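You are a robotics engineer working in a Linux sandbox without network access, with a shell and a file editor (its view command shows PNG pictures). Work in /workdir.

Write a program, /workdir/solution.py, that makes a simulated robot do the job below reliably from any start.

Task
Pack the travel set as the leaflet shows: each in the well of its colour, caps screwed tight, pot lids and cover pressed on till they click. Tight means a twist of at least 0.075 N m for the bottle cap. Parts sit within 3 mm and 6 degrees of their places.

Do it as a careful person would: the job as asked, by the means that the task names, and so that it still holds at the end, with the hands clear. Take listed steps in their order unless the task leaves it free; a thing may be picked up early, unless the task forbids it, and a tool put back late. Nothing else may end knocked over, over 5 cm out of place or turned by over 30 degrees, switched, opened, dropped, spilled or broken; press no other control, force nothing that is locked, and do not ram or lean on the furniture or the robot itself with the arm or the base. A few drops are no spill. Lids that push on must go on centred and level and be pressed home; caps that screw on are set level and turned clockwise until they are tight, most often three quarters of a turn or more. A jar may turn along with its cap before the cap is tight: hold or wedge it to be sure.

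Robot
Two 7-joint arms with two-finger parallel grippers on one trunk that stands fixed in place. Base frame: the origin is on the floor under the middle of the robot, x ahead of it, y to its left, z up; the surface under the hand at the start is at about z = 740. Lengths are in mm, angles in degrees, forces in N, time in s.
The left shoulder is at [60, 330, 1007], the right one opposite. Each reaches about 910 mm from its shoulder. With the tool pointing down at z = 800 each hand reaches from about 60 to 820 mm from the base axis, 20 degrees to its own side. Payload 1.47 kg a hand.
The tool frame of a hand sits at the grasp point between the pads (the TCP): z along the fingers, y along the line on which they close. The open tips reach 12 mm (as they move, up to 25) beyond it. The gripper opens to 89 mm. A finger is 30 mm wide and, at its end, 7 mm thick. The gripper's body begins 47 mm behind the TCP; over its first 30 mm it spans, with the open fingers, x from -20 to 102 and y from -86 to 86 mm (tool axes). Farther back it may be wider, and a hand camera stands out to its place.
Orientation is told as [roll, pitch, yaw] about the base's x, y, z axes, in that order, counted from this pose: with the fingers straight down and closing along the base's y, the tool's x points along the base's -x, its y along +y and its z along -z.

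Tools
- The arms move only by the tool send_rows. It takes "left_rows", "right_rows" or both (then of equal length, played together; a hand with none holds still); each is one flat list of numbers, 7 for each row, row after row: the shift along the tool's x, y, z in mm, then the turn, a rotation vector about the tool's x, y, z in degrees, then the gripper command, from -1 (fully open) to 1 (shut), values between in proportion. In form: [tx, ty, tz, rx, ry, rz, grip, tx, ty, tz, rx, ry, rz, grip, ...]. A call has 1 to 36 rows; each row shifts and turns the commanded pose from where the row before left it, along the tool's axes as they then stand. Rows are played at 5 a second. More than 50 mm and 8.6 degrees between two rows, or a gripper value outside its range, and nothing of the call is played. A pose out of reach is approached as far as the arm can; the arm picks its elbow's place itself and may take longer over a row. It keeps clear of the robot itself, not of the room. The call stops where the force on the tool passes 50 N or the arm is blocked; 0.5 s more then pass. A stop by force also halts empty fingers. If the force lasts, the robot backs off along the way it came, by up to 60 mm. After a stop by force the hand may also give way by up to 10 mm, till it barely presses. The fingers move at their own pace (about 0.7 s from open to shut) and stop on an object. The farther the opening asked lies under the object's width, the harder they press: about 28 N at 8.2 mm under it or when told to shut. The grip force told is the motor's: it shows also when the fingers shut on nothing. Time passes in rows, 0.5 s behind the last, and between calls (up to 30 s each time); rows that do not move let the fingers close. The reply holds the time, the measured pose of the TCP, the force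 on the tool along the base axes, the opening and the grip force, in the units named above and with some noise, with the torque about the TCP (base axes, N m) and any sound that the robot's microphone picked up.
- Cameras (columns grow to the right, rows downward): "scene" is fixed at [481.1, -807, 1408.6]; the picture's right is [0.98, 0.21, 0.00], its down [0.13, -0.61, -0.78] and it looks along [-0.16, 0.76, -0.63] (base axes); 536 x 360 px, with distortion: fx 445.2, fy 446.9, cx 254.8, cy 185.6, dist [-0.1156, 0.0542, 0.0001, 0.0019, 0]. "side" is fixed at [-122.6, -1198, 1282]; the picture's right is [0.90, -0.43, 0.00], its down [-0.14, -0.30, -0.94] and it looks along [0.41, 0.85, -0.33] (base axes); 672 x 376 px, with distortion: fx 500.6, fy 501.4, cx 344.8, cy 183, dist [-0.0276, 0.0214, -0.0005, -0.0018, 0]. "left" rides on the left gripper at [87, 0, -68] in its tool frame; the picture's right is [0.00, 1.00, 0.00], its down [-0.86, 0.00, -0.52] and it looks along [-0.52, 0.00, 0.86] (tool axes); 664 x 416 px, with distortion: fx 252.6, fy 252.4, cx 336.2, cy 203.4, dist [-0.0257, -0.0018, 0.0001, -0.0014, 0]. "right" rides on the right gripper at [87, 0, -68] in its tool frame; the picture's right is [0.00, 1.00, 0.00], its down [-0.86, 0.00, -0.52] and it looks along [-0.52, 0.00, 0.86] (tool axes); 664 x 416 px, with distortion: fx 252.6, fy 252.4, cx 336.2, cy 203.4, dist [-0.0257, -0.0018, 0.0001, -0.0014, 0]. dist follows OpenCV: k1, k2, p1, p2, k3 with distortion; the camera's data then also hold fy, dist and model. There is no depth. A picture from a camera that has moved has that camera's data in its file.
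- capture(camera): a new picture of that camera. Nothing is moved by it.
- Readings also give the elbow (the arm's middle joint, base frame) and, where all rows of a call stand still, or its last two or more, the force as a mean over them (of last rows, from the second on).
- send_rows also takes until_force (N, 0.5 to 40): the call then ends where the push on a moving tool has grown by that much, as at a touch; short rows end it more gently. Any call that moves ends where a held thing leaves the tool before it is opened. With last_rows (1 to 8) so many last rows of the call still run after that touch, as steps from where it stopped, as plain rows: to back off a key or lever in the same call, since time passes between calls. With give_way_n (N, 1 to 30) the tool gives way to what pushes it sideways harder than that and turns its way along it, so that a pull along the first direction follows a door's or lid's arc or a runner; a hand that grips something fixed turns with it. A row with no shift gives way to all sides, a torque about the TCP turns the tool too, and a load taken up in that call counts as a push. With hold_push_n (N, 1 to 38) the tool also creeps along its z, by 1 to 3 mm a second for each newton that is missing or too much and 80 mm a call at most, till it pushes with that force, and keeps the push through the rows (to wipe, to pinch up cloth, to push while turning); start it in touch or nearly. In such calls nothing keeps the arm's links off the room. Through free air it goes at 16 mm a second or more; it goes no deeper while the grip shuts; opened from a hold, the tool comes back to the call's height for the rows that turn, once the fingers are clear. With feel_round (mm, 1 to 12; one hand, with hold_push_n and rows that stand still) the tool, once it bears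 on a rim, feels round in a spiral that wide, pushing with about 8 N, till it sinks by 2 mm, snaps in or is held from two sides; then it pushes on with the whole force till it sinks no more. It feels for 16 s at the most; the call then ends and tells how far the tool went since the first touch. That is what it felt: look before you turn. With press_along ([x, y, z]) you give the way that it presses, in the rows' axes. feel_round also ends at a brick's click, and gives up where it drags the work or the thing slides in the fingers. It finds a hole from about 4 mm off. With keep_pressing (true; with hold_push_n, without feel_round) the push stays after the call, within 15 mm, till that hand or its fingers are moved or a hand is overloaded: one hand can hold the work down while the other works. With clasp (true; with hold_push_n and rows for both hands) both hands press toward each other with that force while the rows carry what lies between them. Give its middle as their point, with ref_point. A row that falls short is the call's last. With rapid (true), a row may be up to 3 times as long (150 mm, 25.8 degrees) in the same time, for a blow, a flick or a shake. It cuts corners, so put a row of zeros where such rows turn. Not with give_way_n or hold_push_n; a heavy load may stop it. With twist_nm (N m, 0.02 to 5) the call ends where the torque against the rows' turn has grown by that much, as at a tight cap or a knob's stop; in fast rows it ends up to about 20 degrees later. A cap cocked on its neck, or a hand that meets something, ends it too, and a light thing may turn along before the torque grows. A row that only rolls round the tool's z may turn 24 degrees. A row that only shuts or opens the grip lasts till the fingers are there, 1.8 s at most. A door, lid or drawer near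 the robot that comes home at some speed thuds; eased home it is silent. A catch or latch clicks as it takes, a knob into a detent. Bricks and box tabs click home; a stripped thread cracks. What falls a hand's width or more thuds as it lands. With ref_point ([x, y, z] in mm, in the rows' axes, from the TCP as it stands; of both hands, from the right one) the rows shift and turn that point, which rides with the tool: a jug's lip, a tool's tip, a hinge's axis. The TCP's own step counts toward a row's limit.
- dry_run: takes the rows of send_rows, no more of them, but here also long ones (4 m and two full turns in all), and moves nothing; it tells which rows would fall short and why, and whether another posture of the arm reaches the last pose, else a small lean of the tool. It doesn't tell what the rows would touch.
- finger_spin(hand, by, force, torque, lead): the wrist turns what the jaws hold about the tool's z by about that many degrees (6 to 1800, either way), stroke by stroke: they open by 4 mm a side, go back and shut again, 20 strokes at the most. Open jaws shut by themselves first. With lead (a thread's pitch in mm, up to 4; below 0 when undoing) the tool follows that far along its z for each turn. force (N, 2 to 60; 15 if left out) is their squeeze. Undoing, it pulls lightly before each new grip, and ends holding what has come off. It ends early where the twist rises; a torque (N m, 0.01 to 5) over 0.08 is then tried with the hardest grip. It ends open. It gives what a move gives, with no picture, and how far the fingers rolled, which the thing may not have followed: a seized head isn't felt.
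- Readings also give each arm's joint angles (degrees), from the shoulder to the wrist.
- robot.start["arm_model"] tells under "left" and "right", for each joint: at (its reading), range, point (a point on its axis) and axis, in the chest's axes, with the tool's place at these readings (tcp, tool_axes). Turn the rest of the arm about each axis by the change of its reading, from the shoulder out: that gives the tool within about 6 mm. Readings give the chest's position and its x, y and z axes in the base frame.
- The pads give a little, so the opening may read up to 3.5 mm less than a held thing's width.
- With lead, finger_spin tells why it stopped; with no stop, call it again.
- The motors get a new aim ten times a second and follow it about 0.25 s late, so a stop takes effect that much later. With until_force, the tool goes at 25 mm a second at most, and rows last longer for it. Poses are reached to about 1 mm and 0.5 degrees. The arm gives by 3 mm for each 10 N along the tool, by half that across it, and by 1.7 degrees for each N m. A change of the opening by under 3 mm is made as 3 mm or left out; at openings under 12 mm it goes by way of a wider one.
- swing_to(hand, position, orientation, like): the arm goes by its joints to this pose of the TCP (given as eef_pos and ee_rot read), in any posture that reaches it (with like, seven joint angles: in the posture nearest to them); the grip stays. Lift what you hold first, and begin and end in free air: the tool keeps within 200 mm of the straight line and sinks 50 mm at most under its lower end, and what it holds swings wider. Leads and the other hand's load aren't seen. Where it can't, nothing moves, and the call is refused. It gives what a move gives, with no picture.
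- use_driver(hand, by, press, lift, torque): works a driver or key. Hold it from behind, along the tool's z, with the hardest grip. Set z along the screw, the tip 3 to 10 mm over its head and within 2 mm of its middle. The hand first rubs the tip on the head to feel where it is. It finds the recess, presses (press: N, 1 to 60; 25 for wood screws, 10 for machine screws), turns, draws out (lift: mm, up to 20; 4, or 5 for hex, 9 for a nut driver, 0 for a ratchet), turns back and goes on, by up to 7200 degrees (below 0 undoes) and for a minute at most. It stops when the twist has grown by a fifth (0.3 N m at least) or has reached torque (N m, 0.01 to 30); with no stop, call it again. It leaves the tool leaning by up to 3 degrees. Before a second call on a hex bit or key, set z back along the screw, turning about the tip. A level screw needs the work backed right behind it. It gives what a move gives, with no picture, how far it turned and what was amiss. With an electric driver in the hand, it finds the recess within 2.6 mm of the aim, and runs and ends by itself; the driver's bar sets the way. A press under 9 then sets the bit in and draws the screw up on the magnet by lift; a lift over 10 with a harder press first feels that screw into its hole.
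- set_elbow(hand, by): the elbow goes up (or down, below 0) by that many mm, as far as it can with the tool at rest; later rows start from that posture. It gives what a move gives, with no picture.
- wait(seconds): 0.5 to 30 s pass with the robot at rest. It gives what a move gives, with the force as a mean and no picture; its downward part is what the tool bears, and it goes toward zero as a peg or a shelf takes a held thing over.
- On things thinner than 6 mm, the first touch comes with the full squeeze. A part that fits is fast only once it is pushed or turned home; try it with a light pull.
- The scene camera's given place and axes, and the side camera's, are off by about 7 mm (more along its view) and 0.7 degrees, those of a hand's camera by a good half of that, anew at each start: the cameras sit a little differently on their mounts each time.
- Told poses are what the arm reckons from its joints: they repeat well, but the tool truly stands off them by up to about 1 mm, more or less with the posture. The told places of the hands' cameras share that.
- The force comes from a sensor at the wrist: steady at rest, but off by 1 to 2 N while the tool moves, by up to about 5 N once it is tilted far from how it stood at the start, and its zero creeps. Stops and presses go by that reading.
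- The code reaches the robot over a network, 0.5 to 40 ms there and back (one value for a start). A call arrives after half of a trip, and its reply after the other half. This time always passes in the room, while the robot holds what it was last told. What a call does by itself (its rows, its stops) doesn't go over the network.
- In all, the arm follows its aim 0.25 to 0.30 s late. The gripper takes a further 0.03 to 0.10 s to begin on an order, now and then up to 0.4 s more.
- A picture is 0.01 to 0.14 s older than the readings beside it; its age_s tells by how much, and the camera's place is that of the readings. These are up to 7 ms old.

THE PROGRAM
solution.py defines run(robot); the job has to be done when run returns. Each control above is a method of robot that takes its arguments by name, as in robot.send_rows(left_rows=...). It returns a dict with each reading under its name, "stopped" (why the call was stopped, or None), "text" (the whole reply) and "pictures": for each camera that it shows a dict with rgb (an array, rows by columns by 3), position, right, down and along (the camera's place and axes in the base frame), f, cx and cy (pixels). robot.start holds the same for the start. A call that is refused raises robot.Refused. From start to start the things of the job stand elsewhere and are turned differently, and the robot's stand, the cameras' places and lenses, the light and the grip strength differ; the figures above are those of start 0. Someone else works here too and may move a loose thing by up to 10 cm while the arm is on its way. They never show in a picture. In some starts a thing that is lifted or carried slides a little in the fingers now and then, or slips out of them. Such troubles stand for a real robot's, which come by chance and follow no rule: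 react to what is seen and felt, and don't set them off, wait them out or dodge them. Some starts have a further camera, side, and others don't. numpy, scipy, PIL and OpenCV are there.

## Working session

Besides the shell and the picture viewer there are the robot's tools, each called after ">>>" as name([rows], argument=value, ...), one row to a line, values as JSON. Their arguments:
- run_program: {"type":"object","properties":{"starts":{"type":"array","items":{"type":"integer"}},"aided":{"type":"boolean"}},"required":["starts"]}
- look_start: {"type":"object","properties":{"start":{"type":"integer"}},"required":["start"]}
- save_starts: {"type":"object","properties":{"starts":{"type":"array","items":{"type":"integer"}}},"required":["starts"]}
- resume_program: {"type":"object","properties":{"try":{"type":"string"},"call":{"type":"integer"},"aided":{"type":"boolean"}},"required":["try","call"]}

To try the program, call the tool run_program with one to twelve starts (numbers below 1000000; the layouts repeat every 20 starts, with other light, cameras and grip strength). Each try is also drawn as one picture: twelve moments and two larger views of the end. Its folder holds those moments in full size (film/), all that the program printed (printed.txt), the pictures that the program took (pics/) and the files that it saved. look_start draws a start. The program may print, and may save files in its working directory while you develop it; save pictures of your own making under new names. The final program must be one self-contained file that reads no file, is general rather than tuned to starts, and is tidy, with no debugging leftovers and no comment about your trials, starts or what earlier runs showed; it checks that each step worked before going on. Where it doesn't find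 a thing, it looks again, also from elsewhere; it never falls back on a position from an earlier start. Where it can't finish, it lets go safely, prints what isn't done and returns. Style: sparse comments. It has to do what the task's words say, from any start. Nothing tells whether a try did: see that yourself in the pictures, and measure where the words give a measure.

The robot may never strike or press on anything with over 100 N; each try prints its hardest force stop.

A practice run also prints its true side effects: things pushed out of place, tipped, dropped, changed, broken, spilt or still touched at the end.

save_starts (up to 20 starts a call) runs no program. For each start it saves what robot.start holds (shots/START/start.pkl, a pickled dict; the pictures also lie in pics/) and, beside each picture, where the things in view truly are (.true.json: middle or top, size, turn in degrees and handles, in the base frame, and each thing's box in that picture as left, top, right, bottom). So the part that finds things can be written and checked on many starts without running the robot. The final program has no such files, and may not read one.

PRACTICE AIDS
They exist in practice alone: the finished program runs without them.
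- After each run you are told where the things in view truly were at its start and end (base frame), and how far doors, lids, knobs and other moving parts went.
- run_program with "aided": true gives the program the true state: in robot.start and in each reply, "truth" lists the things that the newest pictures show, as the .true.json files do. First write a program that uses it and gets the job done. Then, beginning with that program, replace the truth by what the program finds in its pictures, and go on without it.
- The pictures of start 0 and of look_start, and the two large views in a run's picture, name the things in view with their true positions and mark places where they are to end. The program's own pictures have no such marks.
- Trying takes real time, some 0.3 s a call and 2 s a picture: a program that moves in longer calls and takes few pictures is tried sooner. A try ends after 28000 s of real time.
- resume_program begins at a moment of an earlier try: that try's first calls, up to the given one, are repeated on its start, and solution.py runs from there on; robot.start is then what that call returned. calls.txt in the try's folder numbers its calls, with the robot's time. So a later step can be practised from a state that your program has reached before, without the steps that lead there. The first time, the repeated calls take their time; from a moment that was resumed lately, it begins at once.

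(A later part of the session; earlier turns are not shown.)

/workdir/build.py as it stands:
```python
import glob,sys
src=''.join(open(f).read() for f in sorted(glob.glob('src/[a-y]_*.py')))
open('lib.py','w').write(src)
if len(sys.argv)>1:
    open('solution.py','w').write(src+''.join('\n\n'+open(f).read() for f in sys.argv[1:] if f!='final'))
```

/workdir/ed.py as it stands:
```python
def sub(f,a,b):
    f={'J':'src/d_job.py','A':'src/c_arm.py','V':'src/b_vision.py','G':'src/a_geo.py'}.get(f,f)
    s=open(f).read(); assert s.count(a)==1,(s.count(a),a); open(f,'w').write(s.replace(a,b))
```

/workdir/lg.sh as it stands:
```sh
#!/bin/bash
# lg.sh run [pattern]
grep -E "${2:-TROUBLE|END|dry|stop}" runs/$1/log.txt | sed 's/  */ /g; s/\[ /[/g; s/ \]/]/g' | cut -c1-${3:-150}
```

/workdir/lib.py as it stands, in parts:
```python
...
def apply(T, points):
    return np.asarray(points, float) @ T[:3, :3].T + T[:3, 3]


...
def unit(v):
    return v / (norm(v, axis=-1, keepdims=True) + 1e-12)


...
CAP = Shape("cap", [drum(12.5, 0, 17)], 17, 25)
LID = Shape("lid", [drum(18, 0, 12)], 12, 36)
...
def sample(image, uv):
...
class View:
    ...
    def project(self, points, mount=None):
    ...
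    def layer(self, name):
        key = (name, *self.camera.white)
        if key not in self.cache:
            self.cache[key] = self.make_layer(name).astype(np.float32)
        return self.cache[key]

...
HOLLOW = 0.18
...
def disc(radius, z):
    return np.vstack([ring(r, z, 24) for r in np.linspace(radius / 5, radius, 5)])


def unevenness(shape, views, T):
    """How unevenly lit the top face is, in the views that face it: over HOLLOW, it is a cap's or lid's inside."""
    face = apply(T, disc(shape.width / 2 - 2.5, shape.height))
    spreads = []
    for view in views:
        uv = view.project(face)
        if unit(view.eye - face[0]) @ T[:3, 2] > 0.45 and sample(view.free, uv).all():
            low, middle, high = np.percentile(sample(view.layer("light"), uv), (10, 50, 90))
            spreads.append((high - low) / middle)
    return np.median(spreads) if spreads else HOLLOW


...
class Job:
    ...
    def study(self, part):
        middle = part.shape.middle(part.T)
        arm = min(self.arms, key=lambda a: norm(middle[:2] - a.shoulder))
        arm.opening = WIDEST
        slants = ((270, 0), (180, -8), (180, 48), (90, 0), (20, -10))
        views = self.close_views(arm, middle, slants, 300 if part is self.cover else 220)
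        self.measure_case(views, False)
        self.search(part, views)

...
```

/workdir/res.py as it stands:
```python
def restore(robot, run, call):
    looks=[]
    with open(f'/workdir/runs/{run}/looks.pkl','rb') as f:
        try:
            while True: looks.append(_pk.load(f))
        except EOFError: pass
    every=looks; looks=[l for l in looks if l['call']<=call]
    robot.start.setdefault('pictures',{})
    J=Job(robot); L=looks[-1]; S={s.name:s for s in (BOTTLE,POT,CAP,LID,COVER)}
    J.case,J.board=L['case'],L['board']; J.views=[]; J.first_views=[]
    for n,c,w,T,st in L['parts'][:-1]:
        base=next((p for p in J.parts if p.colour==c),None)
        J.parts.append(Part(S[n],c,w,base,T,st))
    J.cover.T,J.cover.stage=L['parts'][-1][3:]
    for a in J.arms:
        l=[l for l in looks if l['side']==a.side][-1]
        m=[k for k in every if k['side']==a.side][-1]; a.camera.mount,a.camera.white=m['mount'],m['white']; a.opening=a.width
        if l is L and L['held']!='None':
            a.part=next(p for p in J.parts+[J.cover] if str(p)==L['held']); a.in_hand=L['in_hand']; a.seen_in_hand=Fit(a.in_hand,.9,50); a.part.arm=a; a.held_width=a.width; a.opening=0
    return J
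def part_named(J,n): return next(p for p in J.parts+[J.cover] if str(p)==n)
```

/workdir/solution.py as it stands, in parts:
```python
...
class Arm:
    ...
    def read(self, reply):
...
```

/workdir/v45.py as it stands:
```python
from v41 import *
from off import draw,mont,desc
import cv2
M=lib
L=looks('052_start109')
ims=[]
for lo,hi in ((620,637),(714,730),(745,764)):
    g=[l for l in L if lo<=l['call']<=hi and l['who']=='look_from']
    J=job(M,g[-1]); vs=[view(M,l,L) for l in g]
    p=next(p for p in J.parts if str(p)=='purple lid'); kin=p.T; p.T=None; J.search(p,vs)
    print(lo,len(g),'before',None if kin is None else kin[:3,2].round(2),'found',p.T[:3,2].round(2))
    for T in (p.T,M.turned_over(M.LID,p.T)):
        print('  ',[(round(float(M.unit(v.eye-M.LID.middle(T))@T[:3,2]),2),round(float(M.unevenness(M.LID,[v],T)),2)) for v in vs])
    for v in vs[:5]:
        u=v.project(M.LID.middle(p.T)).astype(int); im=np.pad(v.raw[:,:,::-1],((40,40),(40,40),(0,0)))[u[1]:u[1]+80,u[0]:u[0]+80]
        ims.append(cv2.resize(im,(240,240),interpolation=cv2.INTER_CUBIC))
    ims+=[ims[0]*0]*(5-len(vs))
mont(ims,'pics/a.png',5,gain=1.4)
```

```bash
cd /workdir && python - <<'EOF'
from ed import sub
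sub('V','''    """How unevenly lit the top face is, in the views that face it: over HOLLOW, it is a cap's or lid's inside."""
    face = apply(T, disc(shape.width / 2 - 2.5, shape.height))
    spreads = []
    for view in views:
        uv = view.project(face)
        if unit(view.eye - face[0]) @ T[:3, 2] > 0.45 and sample(view.free, uv).all():
            low, middle, high = np.percentile(sample(view.layer("light"), uv), (10, 50, 90))
            spreads.append((high - low) / middle)
''','''    """How unevenly lit the top face is, in the views that face it best: over HOLLOW, it is a cap's or lid's inside."""
    face = apply(T, disc(shape.width / 2 - 2.5, shape.height))
    facing = {v: unit(v.eye - face[0]) @ T[:3, 2] for v in views if sample(v.free, v.project(face)).all()}
    least = np.clip(max(facing.values(), default=0) - 0.1, 0.25, 0.45)
    spreads = []
    for view in facing:
        if facing[view] > least:
            low, middle, high = np.percentile(sample(view.layer("light"), view.project(face)), (10, 50, 90))
            spreads.append((high - low) / middle)
''')
sub('J','''        slants = ((270, 0), (180, -8), (180, 48), (90, 0), (20, -10))
''','''        slants = [(270, 0), (180, -8), (180, 48), (90, 0), (20, -10)]
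        if part.shape in (CAP, LID):  # these show which end is hollow
            slants[0], slants[3] = (270, -22), (90, -22)
''')
EOF
python build.py && python v45.py | grep before; cat t14.py t18.py; grep -n "take purple lid\|feel set_aside" runs/052_start109/log.txt | tail -12 | cut -c1-100;  grep -nE "^(61[5-9]|62[0-4]) " runs/052_start109/calls_full.txt | cut -c1-120
```

```text
620 5 before [-0. -1.  0.] found [ 0. -1. -0.]
714 5 before [ 0.15  0.99 -0.  ] found [ 0.17  0.99 -0.  ]
745 5 before [ 0.01  1.   -0.  ] found [ 0.  1. -0.]
def which(robot):
    import glob,json
    for run,call in json.load(open('/workdir/resume.json')):
        line=open(f'/workdir/runs/{run}/calls_full.txt').read().split('\n')[:call]
        for l in line[::-1]:
            if ' send_rows ' in l:
                side=l.split()[2]; p=eval(l[l.index('['):l.index(']')+1])
                if norm(np.subtract(p,robot.start[side+'_eef_pos']))<1.5: return run,call
                break
    raise RuntimeError('no match')
def run(robot):
    robot=_Proxy(robot); J=restore(robot,*which(robot))
    try:
        for p in J.parts+[J.cover]:
            if p.stage!=DONE: J.complete(p)
    except J.troubles as t: print(t)
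    J.withdraw(); _log('END',[str(p) for p in J.parts+[J.cover] if p.stage!=DONE])
def which(robot):
    import json
    for run,call,arg in json.load(open('/workdir/resume.json')):
        line=open(f'/workdir/runs/{run}/calls_full.txt').read().split('\n')[:call]
        for l in line[::-1]:
            if ' send_rows ' in l:
                side=l.split()[2]; p=eval(l[l.index('['):l.index(']')+1])
                if norm(np.subtract(p,robot.start[side+'_eef_pos']))<1.5: return run,call,arg
                break
    raise RuntimeError('no match')
def run(robot):
    robot=_Proxy(robot); r,call,arg=which(robot); J=restore(robot,r,call); c=J.cover
    for p in J.parts: p.stage=DONE
    rc=J.recheck
    def fake(part,view,refine=False):
        rc(part,view,refine); part.T=shifted(part.T,(0,arg,0)); J.recheck=rc; _log('SCENARIO',arg)
    J.recheck=fake
    al=alike
    globals()['alike']=lambda A,B,d: al(A,shifted(B,(A-B)[:3,3]),d) if d==14 else al(A,B,d)
    try: J.complete(c)
    except J.troubles as t: print(t)
    J.withdraw(); _log('END',[str(p) for p in J.parts+[J.cover] if p.stage!=DONE])
236:[462 691s]    feel set_aside right [369.6 -90.7 776.3] left 0.6 off [1.5 1.1] [-0.6  0.5  1.1]
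279:[556 813s]    take purple lid left w36.4 yaw 135 pitch -0 j7 6.6 [-0.1 -0.  20.9]
297:[610 880s]    take purple lid left w36.1 yaw 30 pitch -35 j7 -38.4 [ 8.3 -0.  23.8]
298:[618 898s]    feel set_aside left [369.    8.5 772.3] left 1.7 off [ 1.6 -0.3] [-0.2 -1.8  1.3]
305:[645 937s]    take purple lid right w36.1 yaw -90 pitch -35 j7 -28.6 [-8.3  0.  21.1]
306:[653 955s]    feel set_aside right [356.6 -14.7 772.4] left 1.7 off [ 1.6 -0.6] [-1.5  0.7 -0.5]
313:[679 991s]    take purple lid right w36.1 yaw -31 pitch -35 j7 -51.0 [ 8. -0. 24.]
326:[738 1080s]    take purple lid right w36.1 yaw -100 pitch 40 j7 -133.0 [-0.6 -0.  19.2]
327:[746 1094s]    feel set_aside right [368.9 -28.4 778.7] left -0.1 off [-1.   0.2] [-0.6  0.3  0.
333:[773 1138s]    take purple lid left w36.4 yaw 90 pitch 55 j7 -159.4 [ 3.8 -0.  23.1]
334:[781 1156s]    feel set_aside left [369.  -26.7 774.7] left 1.8 off [ 0.1 -0.3] [-0.7  0.6  0.8]
340:[808 1191s]    take purple lid right w36.1 yaw -105 pitch 0 j7 -25.1 [-0.5 -0.  22. ]
615:615 send_rows left feel<w<set_aside [368.5, 8.7, 810.0] [-0.3, 54.9, 89.7] F[0.0, -2.0, 0.8] M[0.29, 0.02, 0.02] w35
616:616 send_rows left feel<w<set_aside [368.7, 8.7, 806.7] [-0.2, 54.9, 89.7] F[0.0, -1.8, 0.3] M[0.21, 0.02, 0.01] w35
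617:617 send_rows left feel<w<set_aside [368.7, 8.6, 803.2] [-0.2, 54.9, 89.7] F[-0.4, -1.9, 0.9] M[0.29, -0.02, 0.08] w
618:618 send_rows left feel<w<set_aside [369.0, 8.5, 772.3] [-0.2, 54.9, 89.7] F[-0.2, -1.8, 1.3] M[0.29, 0.01, 0.05] w3
619:619 send_rows left grip<release<set_aside [369.0, 8.5, 772.2] [-0.2, 54.9, 89.7] F[-0.2, -2.0, 0.7] M[0.27, 0.01, 0.
620:620 send_rows left move<rise<set_aside [368.8, 8.4, 871.7] [-0.2, 54.9, 89.7] F[-0.2, -1.7, 0.6] M[0.23, 0.01, 0.03]
621:621 send_rows left move<travel<park [309.4, 479.3, 1020.6] [0.0, -0.1, -160.1] F[-0.2, 0.3, 0.0] M[-0.03, -0.02, 0.0
622:622 dry_run right look_from<close_views<study every row is in reach
623:623 send_rows right move<travel<look_from [367.7, 0.2, 905.5] [-0.3, 0.0, 90.3] F[-0.1, 0.4, 0.7] M[-0.07, -0.01, -0
624:624 capture right _lk<look_from<close_views 
```

```bash
cd /workdir && echo '[["052_start109",624],["027_start20",244],["026_start3",622]]' > resume.json && python build.py dev.py res.py t14.py && awk 'length>120{print FILENAME": "FNR}' src/*.py
```

```text
(no output)
```

>>> resume_program(try="052_start109", call=624, aided=true)

```text
start 109: the program ran to its end; ended at 1128 s after 158 calls; force stops 0; side effects: none; picture: runs/053_start109/film.png
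truly, at the start (base frame, mm): travel case middle [466.0, 44.0, 758.0], turned -90.0 degrees; travel bottle middle [373.0, -75.0, 780.0], turned -90.0 degrees; cream pot middle [344.0, 124.0, 763.0], turned 35.0 degrees; travel bottle middle [319.0, -138.0, 780.0], turned -175.0 degrees; cream pot middle [479.0, -172.0, 762.0], turned -176.0 degrees; travel bottle middle [378.0, 19.0, 780.0], turned -48.0 degrees; bottle cap middle [287.0, 178.0, 748.0], turned -89.0 degrees; pot lid middle [310.0, -15.0, 752.0], turned -90.0 degrees; bottle cap middle [311.0, -250.0, 748.0], turned -5.0 degrees; pot lid middle [310.0, 45.0, 752.0], turned -90.0 degrees; bottle cap middle [310.0, -75.0, 754.0], turned -90.0 degrees; case cover middle [540.0, -15.0, 786.0], turned -90.0 degrees; black work board middle [428.0, -15.0, 743.0], turned -90.0 degrees
truly, at the end (base frame, mm): travel case middle [470.0, 38.0, 758.0], turned -95.0 degrees; travel bottle middle [477.0, 124.0, 786.0], turned -97.0 degrees; cream pot middle [473.0, 80.0, 769.0], turned -31.0 degrees; travel bottle middle [470.0, 38.0, 786.0], turned -97.0 degrees; cream pot middle [465.0, -5.0, 769.0], turned -122.0 degrees; travel bottle middle [462.0, -48.0, 786.0], turned -98.0 degrees; bottle cap middle [477.0, 124.0, 817.0], turned -154.0 degrees; pot lid middle [473.0, 80.0, 786.0], turned -51.0 degrees; bottle cap middle [470.0, 38.0, 817.0], turned 67.0 degrees; pot lid middle [465.0, -5.0, 786.0], turned 1.0 degrees; bottle cap middle [462.0, -48.0, 817.0], turned -49.0 degrees; case cover middle [470.0, 38.0, 792.0], turned -95.0 degrees; yellow t-shirt middle [382.0, -502.0, 763.0], its own corners (two of the hem, then the upper outer ends) [[293.0, -522.0, 742.0], [363.0, -581.0, 755.0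], [437.0, -590.0, 751.0], [347.0, -401.0, 741.0]], the middle of its top edge [489.0, -535.0, 754.0], 24% lying open; folded white t-shirt middle [618.0, -514.0, 770.0], turned -89.0 degrees; folded teal t-shirt middle [624.0, -508.0, 750.0], turned -91.0 degrees
```

>>> resume_program(try="026_start3", call=622, aided=true)

```text
start 3: the program ran to its end; ended at 1579 s after 481 calls; force stops 0; side effects: none; picture: runs/054_start3/film.png
truly, at the start (base frame, mm): travel case middle [455.0, -41.0, 758.0], turned -95.0 degrees; travel bottle middle [370.0, -93.0, 780.0], turned -95.0 degrees; cream pot middle [374.0, 213.0, 757.0], turned 3.0 degrees; travel bottle middle [383.0, -228.0, 774.0], turned 43.0 degrees; cream pot middle [379.0, -156.0, 763.0], turned -95.0 degrees; travel bottle middle [372.0, -6.0, 780.0], turned 9.0 degrees; bottle cap middle [425.0, 209.0, 748.0], turned 1.0 degrees; pot lid middle [498.0, 158.0, 746.0], turned -160.0 degrees; bottle cap middle [289.0, -103.0, 754.0], turned -152.0 degrees; pot lid middle [297.0, 111.0, 751.0], turned 92.0 degrees; bottle cap middle [281.0, -206.0, 748.0], turned -64.0 degrees; case cover middle [542.0, -49.0, 786.0], turned -95.0 degrees; black work board middle [430.0, -38.0, 743.0], turned -95.0 degrees; yellow t-shirt middle [382.0, -502.0, 763.0], its own corners (two of the hem, then the upper outer ends) [[293.0, -522.0, 742.0], [363.0, -581.0, 755.0], [437.0, -590.0, 751.0], [347.0, -401.0, 741.0]], the middle of its top edge [489.0, -535.0, 754.0], 24% lying open; travel leaflet middle [760.0, -69.0, 873.0], turned -107.0 degrees
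truly, at the end (base frame, mm): travel case middle [463.0, -40.0, 758.0], turned -94.0 degrees; travel bottle middle [468.0, 46.0, 786.0], turned -95.0 degrees; cream pot middle [465.0, 3.0, 769.0], turned -69.0 degrees; travel bottle middle [463.0, -40.0, 786.0], turned 84.0 degrees; cream pot middle [460.0, -82.0, 769.0], turned -95.0 degrees; travel bottle middle [457.0, -125.0, 786.0], turned 84.0 degrees; bottle cap middle [468.0, 46.0, 817.0], turned 151.0 degrees; pot lid middle [465.0, 3.0, 786.0], turned 143.0 degrees; bottle cap middle [463.0, -40.0, 817.0], turned -108.0 degrees; pot lid middle [460.0, -82.0, 786.0], turned 50.0 degrees; bottle cap middle [457.0, -125.0, 817.0], turned -113.0 degrees; case cover middle [463.0, -40.0, 792.0], turned -94.0 degrees; yellow t-shirt middle [382.0, -502.0, 763.0], its own corners (two of the hem, then the upper outer ends) [[293.0, -522.0, 742.0], [363.0, -581.0, 755.0], [437.0, -590.0, 751.0], [347.0, -401.0, 741.0]], the middle of its top edge [489.0, -535.0, 754.0], 24% lying open; folded white t-shirt middle [618.0, -514.0, 770.0], turned -89.0 degrees; folded teal t-shirt middle [624.0, -508.0, 750.0], turned -91.0 degrees
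the green cap slid in the fingers
the left arm can't reach its place
the yellow lid slid in the fingers
```

```bash
cd /workdir && python build.py final; ./lg.sh 053_start109 "TROUBLE|found|take|dry|END" 130 | head; echo; ./lg.sh 054_start3 "TROUBLE|found|take|dry|END|stop" 150 | head -30; n=$(grep -m1 "can't reach" runs/054_start3/log.txt | sed 's/\[\([0-9]*\).*/\1/'); sed -n "$((n-6)),$((n+1))p" runs/054_start3/calls_full.txt | cut -c1-260
```

```text
[15 922s] found purple lid stage 0 [368. -14.7 764.] y-179.8 t90.0 true [368.0, -15.0, 764.0] t90
[26 946s] take purple lid left w36.1 yaw 90 pitch -35 j7 -10.1 [-8.1 0. 20.6]
[52 985s] found purple lid stage 0 [368.1 -17.1 752.] y0.0 t0.0 true [368.0, -17.0, 752.0] t0
[61 999s] take purple lid right w36.1 yaw -105 pitch 0 j7 -48.6 [0.2 -0. 20.3]
[108 1055s] found cover stage 0 [549.5 -15.3 785.7] y-94.6 t0.2 true [550.0, -15.0, 786.0] t0
[117 1068s] take cover right w58.0 yaw -94 pitch -0 j7 -74.0 [0.4 0. 26.8]
[158 1128s] END []

[15 918s] found green cap stage 0 [302.5 -79. 758.5] y173.7 t90.0 true [303.0, -78.0, 758.0] t90
[24 934s] take green cap right w24.9 yaw -97 pitch -35 j7 -17.9 [-3.8 0. 24.7]
[49 971s] found green cap stage 0 [371. -43.5 754.5] y0.0 t0.0 true [371.0, -43.0, 754.0] t0
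[58 984s] take green cap right w24.9 yaw -90 pitch 0 j7 -58.9 [-0.1 0. 21.7]
[62 987s] TROUBLE the green cap slid in the fingers
[95 1030s] found green cap stage 0 [370. -42.9 754.5] y0.0 t0.0 true [370.0, -42.0, 754.0] t0
[95 1030s] found cover stage 0 [543.5 -49.1 785.8] y-95.5 t0.1 true [543.0, -49.0, 786.0] t0
[105 1050s] take green cap left w24.3 yaw 90 pitch 0 j7 -4.7 [0. 0. 21.6]
[112 1056s] TROUBLE the left arm can't reach its place
[151 1107s] found green cap stage 0 [371.3 -44.2 754.5] y-0.0 t0.0 true [371.0, -44.0, 754.0] t0
[151 1107s] found cover stage 0 [542.9 -48.8 786.] y-95.6 t0.2 true [543.0, -49.0, 786.0] t0
[161 1125s] take green cap right w24.9 yaw -45 pitch 0 j7 -100.7 [-0.1 -0. 21.6]
[206 1208s] stop ['twist', 'screw', 'pack'] stopped in row 6 (right hand): the torque grew by the amount asked; the commanded pose is now the measured
[236 1246s] take yellow pot left w36.0 yaw 162 pitch 0 j7 56.0 [-0.3 -0. 21.9]
[260 1283s] take purple pot right w35.7 yaw -100 pitch 0 j7 -50.5 [-0.2 -0. 22.6]
[286 1319s] take yellow lid left w36.0 yaw 170 pitch 0 j7 59.0 [-0.5 -0. 20.1]
[292 1325s] TROUBLE the yellow lid slid in the fingers
[325 1368s] found yellow lid stage 0 [371.6 -43.5 752.] y0.0 t0.0 true [371.0, -43.0, 752.0] t0
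[325 1368s] found cover stage 0 [545.9 -48.7 786.] y-95.2 t0.1 true [545.0, -49.0, 786.0] t0
[335 1388s] take yellow lid right w36.0 yaw -120 pitch -0 j7 -13.6 [0.4 0. 20.4]
[377 1441s] take purple lid left w36.3 yaw 132 pitch -0 j7 48.4 [-0.5 -0. 21.5]
[430 1506s] found cover stage 0 [545.3 -49.1 785.8] y-95.1 t0.1 true [545.0, -48.0, 786.0] t0
[439 1520s] take cover right w57.9 yaw -95 pitch -0 j7 -41.9 [-0.7 0. 28.]
[481 1579s] END []
106 capture left _lk<learn_hold<pick 
107 send_rows left move<pick<fetch [370.2, -41.6, 796.7] [0.1, 0.0, 90.1] F[0.2, 0.2, -1.1] M[-0.01, 0.01, 0.0] w24.3 f27.5 j[168.4, -39.9, -114.2, 121.7, -48.5, 51.3, -6.5]  
108 send_rows left move<rise<put_in [369.7, -41.8, 880.4] [0.1, 0.0, 90.1] F[-0.1, 0.0, -0.9] M[0.01, -0.03, 0.0] w24.3 f28.0 j[159.3, -33.9, -100.9, 119.0, -39.0, 60.4, -11.9]  
109 capture left _lk<put_in<pack 
110 send_rows left move<travel<see_case [444.2, -112.4, 880.2] [0.0, 0.0, 87.3] F[0.0, -0.2, -0.8] M[0.04, -0.01, 0.0] w24.3 f28.1 j[175.5, -67.6, -93.1, 90.6, -67.6, 86.9, -7.8]  
111 send_rows left move<travel<see_case [446.2, -111.9, 880.8] [0.0, 0.0, 87.8] F[-0.1, 0.1, -0.6] M[-0.01, -0.03, 0.01] w24.3 f27.6 j[175.5, -67.5, -93.2, 90.3, -67.5, 86.9, -7.7]  
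112 send_rows left move<travel<see_case [446.3, -112.1, 881.2] [0.0, 0.1, 87.8] F[0.0, 0.2, -0.6] M[-0.03, -0.01, 0.01] w24.3 f27.7 j[175.5, -67.5, -93.2, 90.3, -67.5, 86.9, -7.6]  
113 send_rows left move<rise<let_go [446.3, -112.0, 888.2] [0.0, 0.1, 87.8] F[0.0, 0.5, -1.1] M[-0.07, -0.01, -0.01] w24.3 f27.9 j[175.5, -68.7, -91.1, 89.8, -68.7, 89.0, -7.3]  
```

```bash
cd /workdir && python - <<'EOF'
from ed import sub
sub('J','ATTEMPTS = 7','ATTEMPTS = 9')
EOF
python build.py final && python - <<'EOF'
import ast,re,collections
s=open('solution.py').read(); t=ast.parse(s)
used=collections.Counter()
for n in ast.walk(t):
    if isinstance(n,ast.Name) and isinstance(n.ctx,ast.Load): used[n.id]+=1
    if isinstance(n,ast.Attribute) and isinstance(n.ctx,ast.Load): used[n.attr]+=1
for n in ast.walk(t):
    if isinstance(n,(ast.FunctionDef,ast.ClassDef)) and not used[n.name] and not n.name.startswith('__'): print('unused def',n.name)
    if isinstance(n,(ast.Import,ast.ImportFrom)):
        for a in n.names:
            if not used[a.asname or a.name]: print('unused import',a.name)
    if isinstance(n,ast.Attribute) and isinstance(n.ctx,ast.Store) and not used[n.attr]: print('unused attr',n.attr)
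    if isinstance(n,ast.FunctionDef):
        loads={m.id for m in ast.walk(n) if isinstance(m,ast.Name) and isinstance(m.ctx,ast.Load)}
        for m in ast.walk(n):
            if isinstance(m,ast.Name) and isinstance(m.ctx,ast.Store) and m.id not in loads and m.id!='_': print('unused local',n.name,m.id)
        for a in n.args.args:
            if a.arg not in loads and a.arg!='self': print('unused arg',n.name,a.arg)
for n in t.body:
    if isinstance(n,ast.Assign):
        for m in ast.walk(n.targets[0]):
            if isinstance(m,ast.Name) and not used[m.id]: print('unused global',m.id)
print('max line',max(map(len,s.splitlines())),'lines',s.count('\n'),'open(' in s,'truth' in s)
EOF
grep -n "#" solution.py | cut -c1-140; grep -n "print(" solution.py | cut -c1-140; cp solution.py bak/final_055.py; rm -rf bak/src_055; cp -r src bak/src_055
```

```text
max line 120 lines 1796 False False
18:# ---- geometry
108:# ---- shapes, each with its origin in the middle of its underside
208:# ---- pictures
442:        if shape in ROUND:  # a spin about its axis would only slide its outline off the edges
516:# ---- searching the table
817:# ---- arms
821:PITCHES = (-35, 55)  # how far a hand near the table may lean, with its camera down and up
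837:        self.droop = 0.0  # how much lower than reckoned its load may hang
1035:# ---- the job
1056:# over the part's underside: where the finger tips hold it; over the case's: where it rests when set down,
1057:# where it ends up, and where it is stopped if it misses
1085:    # what is where
1277:    # taking
1368:        if part is self.cover:  # this view shows too little of its ends
1418:    # setting down
1522:    # closing
1605:    # standing things up
1612:        if part.shape in (CAP, LID):  # these show which end is hollow
1730:    # the whole
1765:                print(trouble)
1774:                print(trouble)
1785:                print(trouble)
1793:        print(trouble)
1796:    print("Not done: " + (", ".join(left) if job.parts else "nothing is packed") if left else "The set is packed.")
```

>>> run_program(starts=[110,111,112,113,114,115,116,117,118,119])

```text
start 110: the program ran to its end; ended at 858 s after 576 calls; force stops 0; side effects: none; picture: runs/055_start110/film.png
truly, at the start (base frame, mm): travel case middle [507.0, -50.0, 758.0], turned -87.0 degrees; travel bottle middle [414.0, -286.0, 774.0], turned 162.0 degrees; cream pot middle [523.0, 121.0, 757.0], turned -50.0 degrees; travel bottle middle [594.0, -257.0, 774.0], turned -120.0 degrees; cream pot middle [422.0, -114.0, 763.0], turned -129.0 degrees; travel bottle middle [380.0, -51.0, 780.0], turned 126.0 degrees; bottle cap middle [327.0, 132.0, 748.0], turned 158.0 degrees; pot lid middle [420.0, 49.0, 752.0], turned -166.0 degrees; bottle cap middle [367.0, -188.0, 754.0], turned 97.0 degrees; pot lid middle [334.0, 26.0, 752.0], turned 97.0 degrees; bottle cap middle [335.0, -142.0, 752.0], turned -115.0 degrees; case cover middle [594.0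, -46.0, 786.0], turned -87.0 degrees; black work board middle [482.0, -52.0, 743.0], turned -87.0 degrees; travel leaflet middle [811.0, -57.0, 873.0], turned -95.0 degrees
truly, at the end (base frame, mm): travel case middle [508.0, -56.0, 758.0], turned -89.0 degrees; travel bottle middle [507.0, 30.0, 786.0], turned -91.0 degrees; cream pot middle [507.0, -13.0, 769.0], turned 132.0 degrees; travel bottle middle [509.0, -56.0, 786.0], turned -92.0 degrees; cream pot middle [509.0, -98.0, 769.0], turned -116.0 degrees; travel bottle middle [510.0, -142.0, 786.0], turned 88.0 degrees; bottle cap middle [507.0, 30.0, 817.0], turned 98.0 degrees; pot lid middle [507.0, -13.0, 786.0], turned -120.0 degrees; bottle cap middle [509.0, -56.0, 817.0], turned 157.0 degrees; pot lid middle [509.0, -98.0, 786.0], turned 52.0 degrees; bottle cap middle [510.0, -142.0, 817.0], turned -84.0 degrees; case cover middle [508.0, -56.0, 792.0], turned -89.0 degrees; yellow t-shirt middle [432.0, -552.0, 763.0], its own corners (two of the hem, then the upper outer ends) [[343.0, -572.0, 742.0], [413.0, -631.0, 755.0], [488.0, -640.0, 751.0], [397.0, -451.0, 741.0]], the middle of its top edge [539.0, -585.0, 754.0], 24% lying open; folded white t-shirt middle [668.0, -564.0, 770.0], turned -89.0 degrees
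The set is packed.

start 111: the program ran to its end; ended at 840 s after 567 calls; force stops 0; side effects: none; picture: runs/055_start111/film.png
truly, at the start (base frame, mm): travel case middle [403.0, -121.0, 758.0], turned -89.0 degrees; travel bottle middle [415.0, -342.0, 774.0], turned -42.0 degrees; cream pot middle [264.0, 90.0, 757.0], turned 128.0 degrees; travel bottle middle [332.0, -143.0, 780.0], turned -96.0 degrees; cream pot middle [300.0, -335.0, 757.0], turned 95.0 degrees; travel bottle middle [428.0, -269.0, 780.0], turned -106.0 degrees; bottle cap middle [241.0, -6.0, 754.0], turned -14.0 degrees; pot lid middle [406.0, 109.0, 746.0], turned -1.0 degrees; bottle cap middle [258.0, -212.0, 754.0], turned 32.0 degrees; pot lid middle [403.0, 32.0, 751.0], turned -83.0 degrees; bottle cap middle [322.0, -3.0, 754.0], turned -107.0 degrees; case cover middle [490.0, -120.0, 786.0], turned -89.0 degrees; travel leaflet middle [669.0, -35.0, 873.0], turned -87.0 degrees; black work board middle [378.0, -121.0, 743.0], turned -89.0 degrees
truly, at the end (base frame, mm): travel case middle [404.0, -114.0, 758.0], turned -87.0 degrees; travel bottle middle [400.0, -28.0, 786.0], turned 92.0 degrees; cream pot middle [402.0, -71.0, 769.0], turned 84.0 degrees; travel bottle middle [404.0, -114.0, 786.0], turned -89.0 degrees; cream pot middle [406.0, -157.0, 769.0], turned -170.0 degrees; travel bottle middle [409.0, -200.0, 786.0], turned -89.0 degrees; bottle cap middle [400.0, -28.0, 817.0], turned 25.0 degrees; pot lid middle [402.0, -71.0, 786.0], turned -58.0 degrees; bottle cap middle [404.0, -114.0, 817.0], turned 19.0 degrees; pot lid middle [406.0, -157.0, 786.0], turned -49.0 degrees; bottle cap middle [409.0, -200.0,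 817.0], turned -119.0 degrees; case cover middle [404.0, -114.0, 792.0], turned -87.0 degrees; yellow t-shirt middle [332.0, -602.0, 763.0], its own corners (two of the hem, then the upper outer ends) [[243.0, -622.0, 742.0], [313.0, -681.0, 755.0], [388.0, -690.0, 751.0], [297.0, -501.0, 741.0]], the middle of its top edge [439.0, -635.0, 754.0], 24% lying open; folded white t-shirt middle [568.0, -614.0, 770.0], turned -89.0 degrees; folded teal t-shirt middle [575.0, -608.0, 750.0], turned -91.0 degrees
The set is packed.

start 112: the program ran to its end; ended at 992 s after 649 calls; force stops 0; side effects: none; picture: runs/055_start112/film.png
truly, at the start (base frame, mm): travel case middle [435.0, -115.0, 758.0], turned -91.0 degrees; travel bottle middle [340.0, -248.0, 780.0], turned 1.0 degrees; cream pot middle [298.0, 99.0, 757.0], turned -157.0 degrees; travel bottle middle [356.0, -54.0, 780.0], turned -91.0 degrees; cream pot middle [416.0, -276.0, 761.0], turned -32.0 degrees; travel bottle middle [490.0, -348.0, 774.0], turned -89.0 degrees; bottle cap middle [468.0, 43.0, 752.0], turned 127.0 degrees; pot lid middle [292.0, -112.0, 752.0], turned -91.0 degrees; bottle cap middle [287.0, -361.0, 748.0], turned 23.0 degrees; pot lid middle [347.0, 11.0, 752.0], turned -97.0 degrees; bottle cap middle [442.0, 122.0, 748.0], turned -33.0 degrees; case cover middle [534.0, -73.0, 775.0], turned 91.0 degrees; black work board middle [410.0, -115.0, 743.0], turned -91.0 degrees; travel leaflet middle [724.0, -207.0, 873.0], turned -91.0 degrees
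truly, at the end (base frame, mm): travel case middle [444.0, -114.0, 758.0], turned -94.0 degrees; travel bottle middle [450.0, -29.0, 786.0], turned 84.0 degrees; cream pot middle [447.0, -72.0, 769.0], turned 150.0 degrees; travel bottle middle [444.0, -114.0, 786.0], turned -96.0 degrees; cream pot middle [441.0, -158.0, 769.0], turned 84.0 degrees; travel bottle middle [438.0, -200.0, 786.0], turned -97.0 degrees; bottle cap middle [450.0, -29.0, 817.0], turned 60.0 degrees; pot lid middle [447.0, -72.0, 786.0], turned -50.0 degrees; bottle cap middle [444.0, -114.0, 817.0], turned 125.0 degrees; pot lid middle [441.0, -158.0, 786.0], turned -57.0 degrees; bottle cap middle [438.0, -200.0, 817.0], turned -99.0 degrees; case cover middle [445.0, -114.0, 793.0], turned 86.0 degrees; yellow t-shirt middle [382.0, -602.0, 763.0], its own corners (two of the hem, then the upper outer ends) [[293.0, -622.0, 742.0], [363.0, -681.0, 755.0], [438.0, -690.0, 751.0], [347.0, -501.0, 741.0]], the middle of its top edge [489.0, -635.0, 754.0], 24% lying open; folded white t-shirt middle [618.0, -614.0, 770.0], turned -89.0 degrees; folded teal t-shirt middle [625.0, -608.0, 750.0], turned -91.0 degrees
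the purple pot slipped out of the fingers
The set is packed.

start 113: the program ran to its end; ended at 900 s after 583 calls; force stops 0; side effects: none; picture: runs/055_start113/film.png
truly, at the start (base frame, mm): travel case middle [447.0, -9.0, 758.0], turned -90.0 degrees; travel bottle middle [345.0, -249.0, 774.0], turned -141.0 degrees; cream pot middle [331.0, 199.0, 757.0], turned -168.0 degrees; travel bottle middle [366.0, 50.0, 780.0], turned -90.0 degrees; cream pot middle [416.0, -171.0, 761.0], turned -162.0 degrees; travel bottle middle [371.0, -35.0, 780.0], turned -14.0 degrees; bottle cap middle [272.0, 48.0, 753.0], turned 84.0 degrees; pot lid middle [329.0, 108.0, 752.0], turned -102.0 degrees; bottle cap middle [272.0, -116.0, 753.0], turned -42.0 degrees; pot lid middle [451.0, 191.0, 746.0], turned -121.0 degrees; bottle cap middle [304.0, -70.0, 754.0], turned -90.0 degrees; case cover middle [534.0, -9.0, 786.0], turned -90.0 degrees; black work board middle [422.0, -10.0, 743.0], turned -90.0 degrees; travel leaflet middle [725.0, -131.0, 873.0], turned -103.0 degrees; yellow t-shirt middle [382.0, -502.0, 763.0], its own corners (two of the hem, then the upper outer ends) [[293.0, -522.0, 742.0], [363.0, -581.0, 755.0], [437.0, -590.0, 751.0], [347.0, -401.0, 741.0]], the middle of its top edge [489.0, -535.0, 754.0], 24% lying open
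truly, at the end (base frame, mm): travel case middle [447.0, -4.0, 758.0], turned -90.0 degrees; travel bottle middle [448.0, 82.0, 786.0], turned -92.0 degrees; cream pot middle [447.0, 40.0, 769.0], turned 134.0 degrees; travel bottle middle [447.0, -4.0, 786.0], turned -93.0 degrees; cream pot middle [447.0, -46.0, 769.0], turned -102.0 degrees; travel bottle middle [447.0, -90.0, 786.0], turned -93.0 degrees; bottle cap middle [448.0, 82.0, 817.0], turned 29.0 degrees; pot lid middle [447.0, 40.0, 786.0], turned -132.0 degrees; bottle cap middle [447.0, -4.0, 817.0], turned -128.0 degrees; pot lid middle [447.0, -46.0, 786.0], turned 149.0 degrees; bottle cap middle [447.0, -90.0, 817.0], turned -47.0 degrees; case cover middle [447.0, -4.0, 792.0], turned -90.0 degrees; yellow t-shirt middle [382.0, -502.0, 763.0], its own corners (two of the hem, then the upper outer ends) [[293.0, -522.0, 742.0], [363.0, -581.0, 755.0], [437.0, -590.0, 751.0], [347.0, -401.0, 741.0]], the middle of its top edge [489.0, -535.0, 754.0], 24% lying open; folded white t-shirt middle [618.0, -514.0, 770.0], turned -89.0 degrees; folded teal t-shirt middle [624.0, -508.0, 750.0], turned -91.0 degrees
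The set is packed.

start 114: the program ran to its end; ended at 1369 s after 893 calls; force stops 0; side effects: none; picture: runs/055_start114/film.png
truly, at the start (base frame, mm): travel case middle [453.0, -115.0, 758.0], turned -90.0 degrees; travel bottle middle [377.0, -90.0, 780.0], turned 7.0 degrees; cream pot middle [302.0, -114.0, 763.0], turned 51.0 degrees; travel bottle middle [318.0, -181.0, 780.0], turned 178.0 degrees; cream pot middle [340.0, -237.0, 763.0], turned -180.0 degrees; travel bottle middle [339.0, -312.0, 774.0], turned 102.0 degrees; bottle cap middle [318.0, 41.0, 753.0], turned 47.0 degrees; pot lid middle [519.0, 42.0, 750.0], turned 66.0 degrees; bottle cap middle [278.0, -236.0, 753.0], turned 119.0 degrees; pot lid middle [474.0, 135.0, 746.0], turned 132.0 degrees; bottle cap middle [302.0, -57.0, 754.0], turned 129.0 degrees; case cover middle [540.0, -115.0, 786.0], turned -90.0 degrees; black work board middle [428.0, -115.0, 743.0], turned -90.0 degrees; travel leaflet middle [753.0, -69.0, 873.0], turned -95.0 degrees
truly, at the end (base frame, mm): travel case middle [452.0, -108.0, 758.0], turned -90.0 degrees; travel bottle middle [451.0, -22.0, 786.0], turned 88.0 degrees; cream pot middle [451.0, -66.0, 769.0], turned 98.0 degrees; travel bottle middle [452.0, -109.0, 786.0], turned -92.0 degrees; cream pot middle [452.0, -151.0, 769.0], turned -152.0 degrees; travel bottle middle [452.0, -194.0, 786.0], turned 88.0 degrees; bottle cap middle [451.0, -22.0, 817.0], turned 83.0 degrees; pot lid middle [451.0, -66.0, 786.0], turned 69.0 degrees; bottle cap middle [452.0, -109.0, 817.0], turned -165.0 degrees; pot lid middle [452.0, -152.0, 787.0], turned 72.0 degrees; bottle cap middle [452.0, -194.0, 817.0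], turned -9.0 degrees; case cover middle [452.0, -108.0, 792.0], turned -90.0 degrees; yellow t-shirt middle [382.0, -602.0, 763.0], its own corners (two of the hem, then the upper outer ends) [[293.0, -622.0, 742.0], [363.0, -681.0, 755.0], [437.0, -690.0, 751.0], [347.0, -501.0, 741.0]], the middle of its top edge [489.0, -635.0, 754.0], 24% lying open; folded white t-shirt middle [618.0, -614.0, 770.0], turned -89.0 degrees; folded teal t-shirt middle [624.0, -609.0, 750.0], turned -91.0 degrees
the pink bottle slipped out of the fingers
the green cap isn't where it was
the fingers missed the green cap
The set is packed.

start 115: the program ran to its end; ended at 832 s after 561 calls; force stops 0; side effects: none; picture: runs/055_start115/film.png
truly, at the start (base frame, mm): travel case middle [413.0, -126.0, 758.0], turned -93.0 degrees; travel bottle middle [271.0, -290.0, 774.0], turned -8.0 degrees; cream pot middle [408.0, 88.0, 757.0], turned -163.0 degrees; travel bottle middle [337.0, -61.0, 780.0], turned -93.0 degrees; cream pot middle [448.0, -300.0, 757.0], turned -128.0 degrees; travel bottle middle [333.0, -121.0, 780.0], turned -93.0 degrees; bottle cap middle [239.0, -99.0, 753.0], turned -172.0 degrees; pot lid middle [350.0, -9.0, 752.0], turned -52.0 degrees; bottle cap middle [245.0, -162.0, 754.0], turned 162.0 degrees; pot lid middle [264.0, -43.0, 752.0], turned 48.0 degrees; bottle cap middle [255.0, 84.0, 748.0], turned 90.0 degrees; case cover middle [500.0, -131.0, 786.0], turned -93.0 degrees; folded white t-shirt middle [568.0, -614.0, 770.0], turned -89.0 degrees; yellow t-shirt middle [332.0, -602.0, 763.0], its own corners (two of the hem, then the upper outer ends) [[243.0, -622.0, 742.0], [313.0, -681.0, 755.0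], [387.0, -690.0, 751.0], [297.0, -501.0, 741.0]], the middle of its top edge [439.0, -635.0, 754.0], 24% lying open; folded teal t-shirt middle [574.0, -609.0, 750.0], turned -91.0 degrees; black work board middle [388.0, -124.0, 743.0], turned -93.0 degrees
truly, at the end (base frame, mm): travel case middle [419.0, -130.0, 758.0], turned -95.0 degrees; travel bottle middle [426.0, -44.0, 786.0], turned 84.0 degrees; cream pot middle [423.0, -87.0, 769.0], turned 145.0 degrees; travel bottle middle [419.0, -130.0, 786.0], turned -97.0 degrees; cream pot middle [415.0, -174.0, 769.0], turned 46.0 degrees; travel bottle middle [412.0, -216.0, 786.0], turned -97.0 degrees; bottle cap middle [426.0, -44.0, 817.0], turned 123.0 degrees; pot lid middle [423.0, -88.0, 787.0], turned -87.0 degrees; bottle cap middle [419.0, -130.0, 817.0], turned 143.0 degrees; pot lid middle [415.0, -174.0, 786.0], turned 74.0 degrees; bottle cap middle [412.0, -216.0, 817.0], turned 41.0 degrees; case cover middle [419.0, -130.0, 792.0], turned -95.0 degrees; yellow t-shirt middle [332.0, -602.0, 763.0], its own corners (two of the hem, then the upper outer ends) [[243.0, -622.0, 742.0], [313.0, -681.0, 755.0], [387.0, -690.0, 751.0], [297.0, -501.0, 741.0]], the middle of its top edge [439.0, -635.0, 754.0], 24% lying open; folded white t-shirt middle [568.0, -614.0, 770.0], turned -89.0 degrees; folded teal t-shirt middle [574.0, -609.0, 750.0], turned -91.0 degrees
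The set is packed.

start 116: the program ran to its end; ended at 801 s after 534 calls; force stops 0; side effects: none; picture: runs/055_start116/film.png
truly, at the start (base frame, mm): travel case middle [403.0, -65.0, 758.0], turned -90.0 degrees; travel bottle middle [411.0, -306.0, 774.0], turned 128.0 degrees; cream pot middle [442.0, 150.0, 757.0], turned 73.0 degrees; travel bottle middle [322.0, -184.0, 780.0], turned 62.0 degrees; cream pot middle [322.0, -306.0, 757.0], turned -120.0 degrees; travel bottle middle [331.0, -116.0, 780.0], turned 127.0 degrees; bottle cap middle [245.0, 50.0, 754.0], turned -31.0 degrees; pot lid middle [260.0, -65.0, 752.0], turned -90.0 degrees; bottle cap middle [247.0, -287.0, 748.0], turned 134.0 degrees; pot lid middle [264.0, 152.0, 746.0], turned -65.0 degrees; bottle cap middle [244.0, -183.0, 754.0], turned -119.0 degrees; case cover middle [490.0, -65.0, 786.0], turned -90.0 degrees; black work board middle [378.0, -65.0, 743.0], turned -90.0 degrees; travel leaflet middle [662.0, -72.0, 873.0], turned -93.0 degrees
truly, at the end (base frame, mm): travel case middle [403.0, -70.0, 758.0], turned -92.0 degrees; travel bottle middle [405.0, 16.0, 786.0], turned 87.0 degrees; cream pot middle [404.0, -27.0, 769.0], turned -5.0 degrees; travel bottle middle [403.0, -70.0, 786.0], turned 86.0 degrees; cream pot middle [401.0, -112.0, 769.0], turned -29.0 degrees; travel bottle middle [400.0, -156.0, 786.0], turned 86.0 degrees; bottle cap middle [405.0, 16.0, 817.0], turned -60.0 degrees; pot lid middle [404.0, -27.0, 786.0], turned -62.0 degrees; bottle cap middle [403.0, -70.0, 817.0], turned 121.0 degrees; pot lid middle [401.0, -112.0, 786.0], turned -111.0 degrees; bottle cap middle [400.0, -156.0, 817.0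], turned -134.0 degrees; case cover middle [403.0, -70.0, 792.0], turned -92.0 degrees; yellow t-shirt middle [332.0, -552.0, 763.0], its own corners (two of the hem, then the upper outer ends) [[243.0, -572.0, 742.0], [313.0, -631.0, 755.0], [388.0, -640.0, 751.0], [297.0, -451.0, 741.0]], the middle of its top edge [439.0, -585.0, 754.0], 24% lying open; folded white t-shirt middle [568.0, -564.0, 770.0], turned -89.0 degrees; folded teal t-shirt middle [574.0, -558.0, 750.0], turned -91.0 degrees
The set is packed.

start 117: the program ran to its end; ended at 871 s after 589 calls; force stops 0; side effects: none; picture: runs/055_start117/film.png
truly, at the start (base frame, mm): travel case middle [403.0, -115.0, 758.0], turned -90.0 degrees; travel bottle middle [274.0, -347.0, 774.0], turned 146.0 degrees; cream pot middle [366.0, 50.0, 761.0], turned 124.0 degrees; travel bottle middle [323.0, -55.0, 780.0], turned -90.0 degrees; cream pot middle [355.0, -326.0, 757.0], turned -138.0 degrees; travel bottle middle [323.0, -115.0, 780.0], turned -90.0 degrees; bottle cap middle [450.0, 42.0, 753.0], turned -175.0 degrees; pot lid middle [260.0, -115.0, 752.0], turned -90.0 degrees; bottle cap middle [248.0, -193.0, 754.0], turned -113.0 degrees; pot lid middle [274.0, 82.0, 746.0], turned -65.0 degrees; bottle cap middle [228.0, -54.0, 753.0], turned -110.0 degrees; case cover middle [490.0, -115.0, 786.0], turned -90.0 degrees; black work board middle [378.0, -115.0, 743.0], turned -90.0 degrees; travel leaflet middle [707.0, -59.0, 873.0], turned -109.0 degrees
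truly, at the end (base frame, mm): travel case middle [399.0, -112.0, 758.0], turned -93.0 degrees; travel bottle middle [404.0, -26.0, 786.0], turned -95.0 degrees; cream pot middle [401.0, -70.0, 769.0], turned 78.0 degrees; travel bottle middle [399.0, -112.0, 786.0], turned -95.0 degrees; cream pot middle [397.0, -154.0, 769.0], turned -48.0 degrees; travel bottle middle [395.0, -198.0, 786.0], turned -95.0 degrees; bottle cap middle [404.0, -26.0, 817.0], turned -161.0 degrees; pot lid middle [401.0, -70.0, 786.0], turned -48.0 degrees; bottle cap middle [399.0, -112.0, 817.0], turned -130.0 degrees; pot lid middle [397.0, -154.0, 786.0], turned -113.0 degrees; bottle cap middle [395.0, -198.0, 817.0], turned -7.0 degrees; case cover middle [399.0, -112.0, 792.0], turned -93.0 degrees; yellow t-shirt middle [332.0, -602.0, 763.0], its own corners (two of the hem, then the upper outer ends) [[243.0, -622.0, 742.0], [313.0, -681.0, 755.0], [388.0, -690.0, 751.0], [297.0, -501.0, 741.0]], the middle of its top edge [439.0, -635.0, 754.0], 24% lying open; folded white t-shirt middle [568.0, -614.0, 770.0], turned -89.0 degrees; folded teal t-shirt middle [575.0, -608.0, 750.0], turned -91.0 degrees
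The set is packed.

start 118: the program ran to its end; ended at 869 s after 566 calls; force stops 0; side effects: none; picture: runs/055_start118/film.png
truly, at the start (base frame, mm): travel case middle [403.0, 35.0, 758.0], turned -90.0 degrees; travel bottle middle [333.0, -198.0, 774.0], turned 90.0 degrees; cream pot middle [345.0, 235.0, 757.0], turned -89.0 degrees; travel bottle middle [323.0, 95.0, 780.0], turned -90.0 degrees; cream pot middle [314.0, -57.0, 763.0], turned -59.0 degrees; travel bottle middle [311.0, 20.0, 780.0], turned 118.0 degrees; bottle cap middle [254.0, 222.0, 748.0], turned -133.0 degrees; pot lid middle [246.0, 61.0, 752.0], turned -44.0 degrees; bottle cap middle [229.0, -121.0, 752.0], turned 168.0 degrees; pot lid middle [271.0, 152.0, 752.0], turned 66.0 degrees; bottle cap middle [258.0, -56.0, 754.0], turned -116.0 degrees; case cover middle [490.0, 35.0, 786.0], turned -90.0 degrees; black work board middle [378.0, 35.0, 743.0], turned -90.0 degrees; travel leaflet middle [676.0, 119.0, 873.0], turned -95.0 degrees
truly, at the end (base frame, mm): travel case middle [409.0, 43.0, 758.0], turned -92.0 degrees; travel bottle middle [413.0, 129.0, 786.0], turned 86.0 degrees; cream pot middle [411.0, 86.0, 769.0], turned -169.0 degrees; travel bottle middle [409.0, 43.0, 786.0], turned -95.0 degrees; cream pot middle [407.0, 0.0, 769.0], turned -31.0 degrees; travel bottle middle [405.0, -43.0, 786.0], turned 85.0 degrees; bottle cap middle [413.0, 129.0, 817.0], turned -123.0 degrees; pot lid middle [411.0, 86.0, 786.0], turned -78.0 degrees; bottle cap middle [409.0, 43.0, 817.0], turned -172.0 degrees; pot lid middle [407.0, 0.0, 786.0], turned 18.0 degrees; bottle cap middle [405.0, -43.0, 817.0], turned -56.0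 degrees; case cover middle [409.0, 43.0, 792.0], turned -92.0 degrees; yellow t-shirt middle [332.0, -452.0, 763.0], its own corners (two of the hem, then the upper outer ends) [[243.0, -472.0, 742.0], [313.0, -531.0, 755.0], [387.0, -540.0, 751.0], [297.0, -351.0, 741.0]], the middle of its top edge [439.0, -485.0, 754.0], 24% lying open; folded white t-shirt middle [568.0, -464.0, 770.0], turned -89.0 degrees; folded teal t-shirt middle [574.0, -459.0, 750.0], turned -91.0 degrees
The set is packed.

start 119: the program ran to its end; ended at 814 s after 544 calls; force stops 0; side effects: none; picture: runs/055_start119/film.png
truly, at the start (base frame, mm): travel case middle [453.0, -115.0, 758.0], turned -90.0 degrees; travel bottle middle [358.0, -352.0, 774.0], turned 174.0 degrees; cream pot middle [302.0, -320.0, 757.0], turned -96.0 degrees; travel bottle middle [373.0, -55.0, 780.0], turned -90.0 degrees; cream pot middle [422.0, -351.0, 757.0], turned 22.0 degrees; travel bottle middle [386.0, -128.0, 780.0], turned 5.0 degrees; bottle cap middle [374.0, 102.0, 748.0], turned 73.0 degrees; pot lid middle [310.0, -115.0, 752.0], turned -90.0 degrees; bottle cap middle [284.0, 12.0, 754.0], turned 67.0 degrees; pot lid middle [310.0, -55.0, 752.0], turned -90.0 degrees; bottle cap middle [348.0, 27.0, 754.0], turned 68.0 degrees; case cover middle [540.0, -115.0, 786.0], turned -90.0 degrees; travel leaflet middle [737.0, -181.0, 873.0], turned -103.0 degrees; black work board middle [428.0, -115.0, 743.0], turned -90.0 degrees; folded white t-shirt middle [618.0, -614.0, 770.0], turned -89.0 degrees; folded teal t-shirt middle [625.0, -608.0, 750.0], turned -91.0 degrees
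truly, at the end (base frame, mm): travel case middle [457.0, -113.0, 758.0], turned -90.0 degrees; travel bottle middle [457.0, -27.0, 786.0], turned -92.0 degrees; cream pot middle [456.0, -70.0, 769.0], turned -8.0 degrees; travel bottle middle [456.0, -113.0, 786.0], turned -92.0 degrees; cream pot middle [456.0, -156.0, 769.0], turned 114.0 degrees; travel bottle middle [456.0, -199.0, 786.0], turned 88.0 degrees; bottle cap middle [457.0, -27.0, 817.0], turned 13.0 degrees; pot lid middle [456.0, -70.0, 786.0], turned -45.0 degrees; bottle cap middle [456.0, -113.0, 817.0], turned 37.0 degrees; pot lid middle [456.0, -156.0, 786.0], turned -46.0 degrees; bottle cap middle [456.0, -199.0, 817.0], turned 58.0 degrees; case cover middle [457.0, -113.0, 792.0], turned -90.0 degrees; yellow t-shirt middle [382.0, -602.0, 763.0], its own corners (two of the hem, then the upper outer ends) [[293.0, -622.0, 742.0], [363.0, -681.0, 755.0], [438.0, -690.0, 751.0], [347.0, -501.0, 741.0]], the middle of its top edge [489.0, -635.0, 754.0], 24% lying open; folded white t-shirt middle [618.0, -614.0, 770.0], turned -89.0 degrees; folded teal t-shirt middle [625.0, -608.0, 750.0], turned -91.0 degrees
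The set is packed.
```

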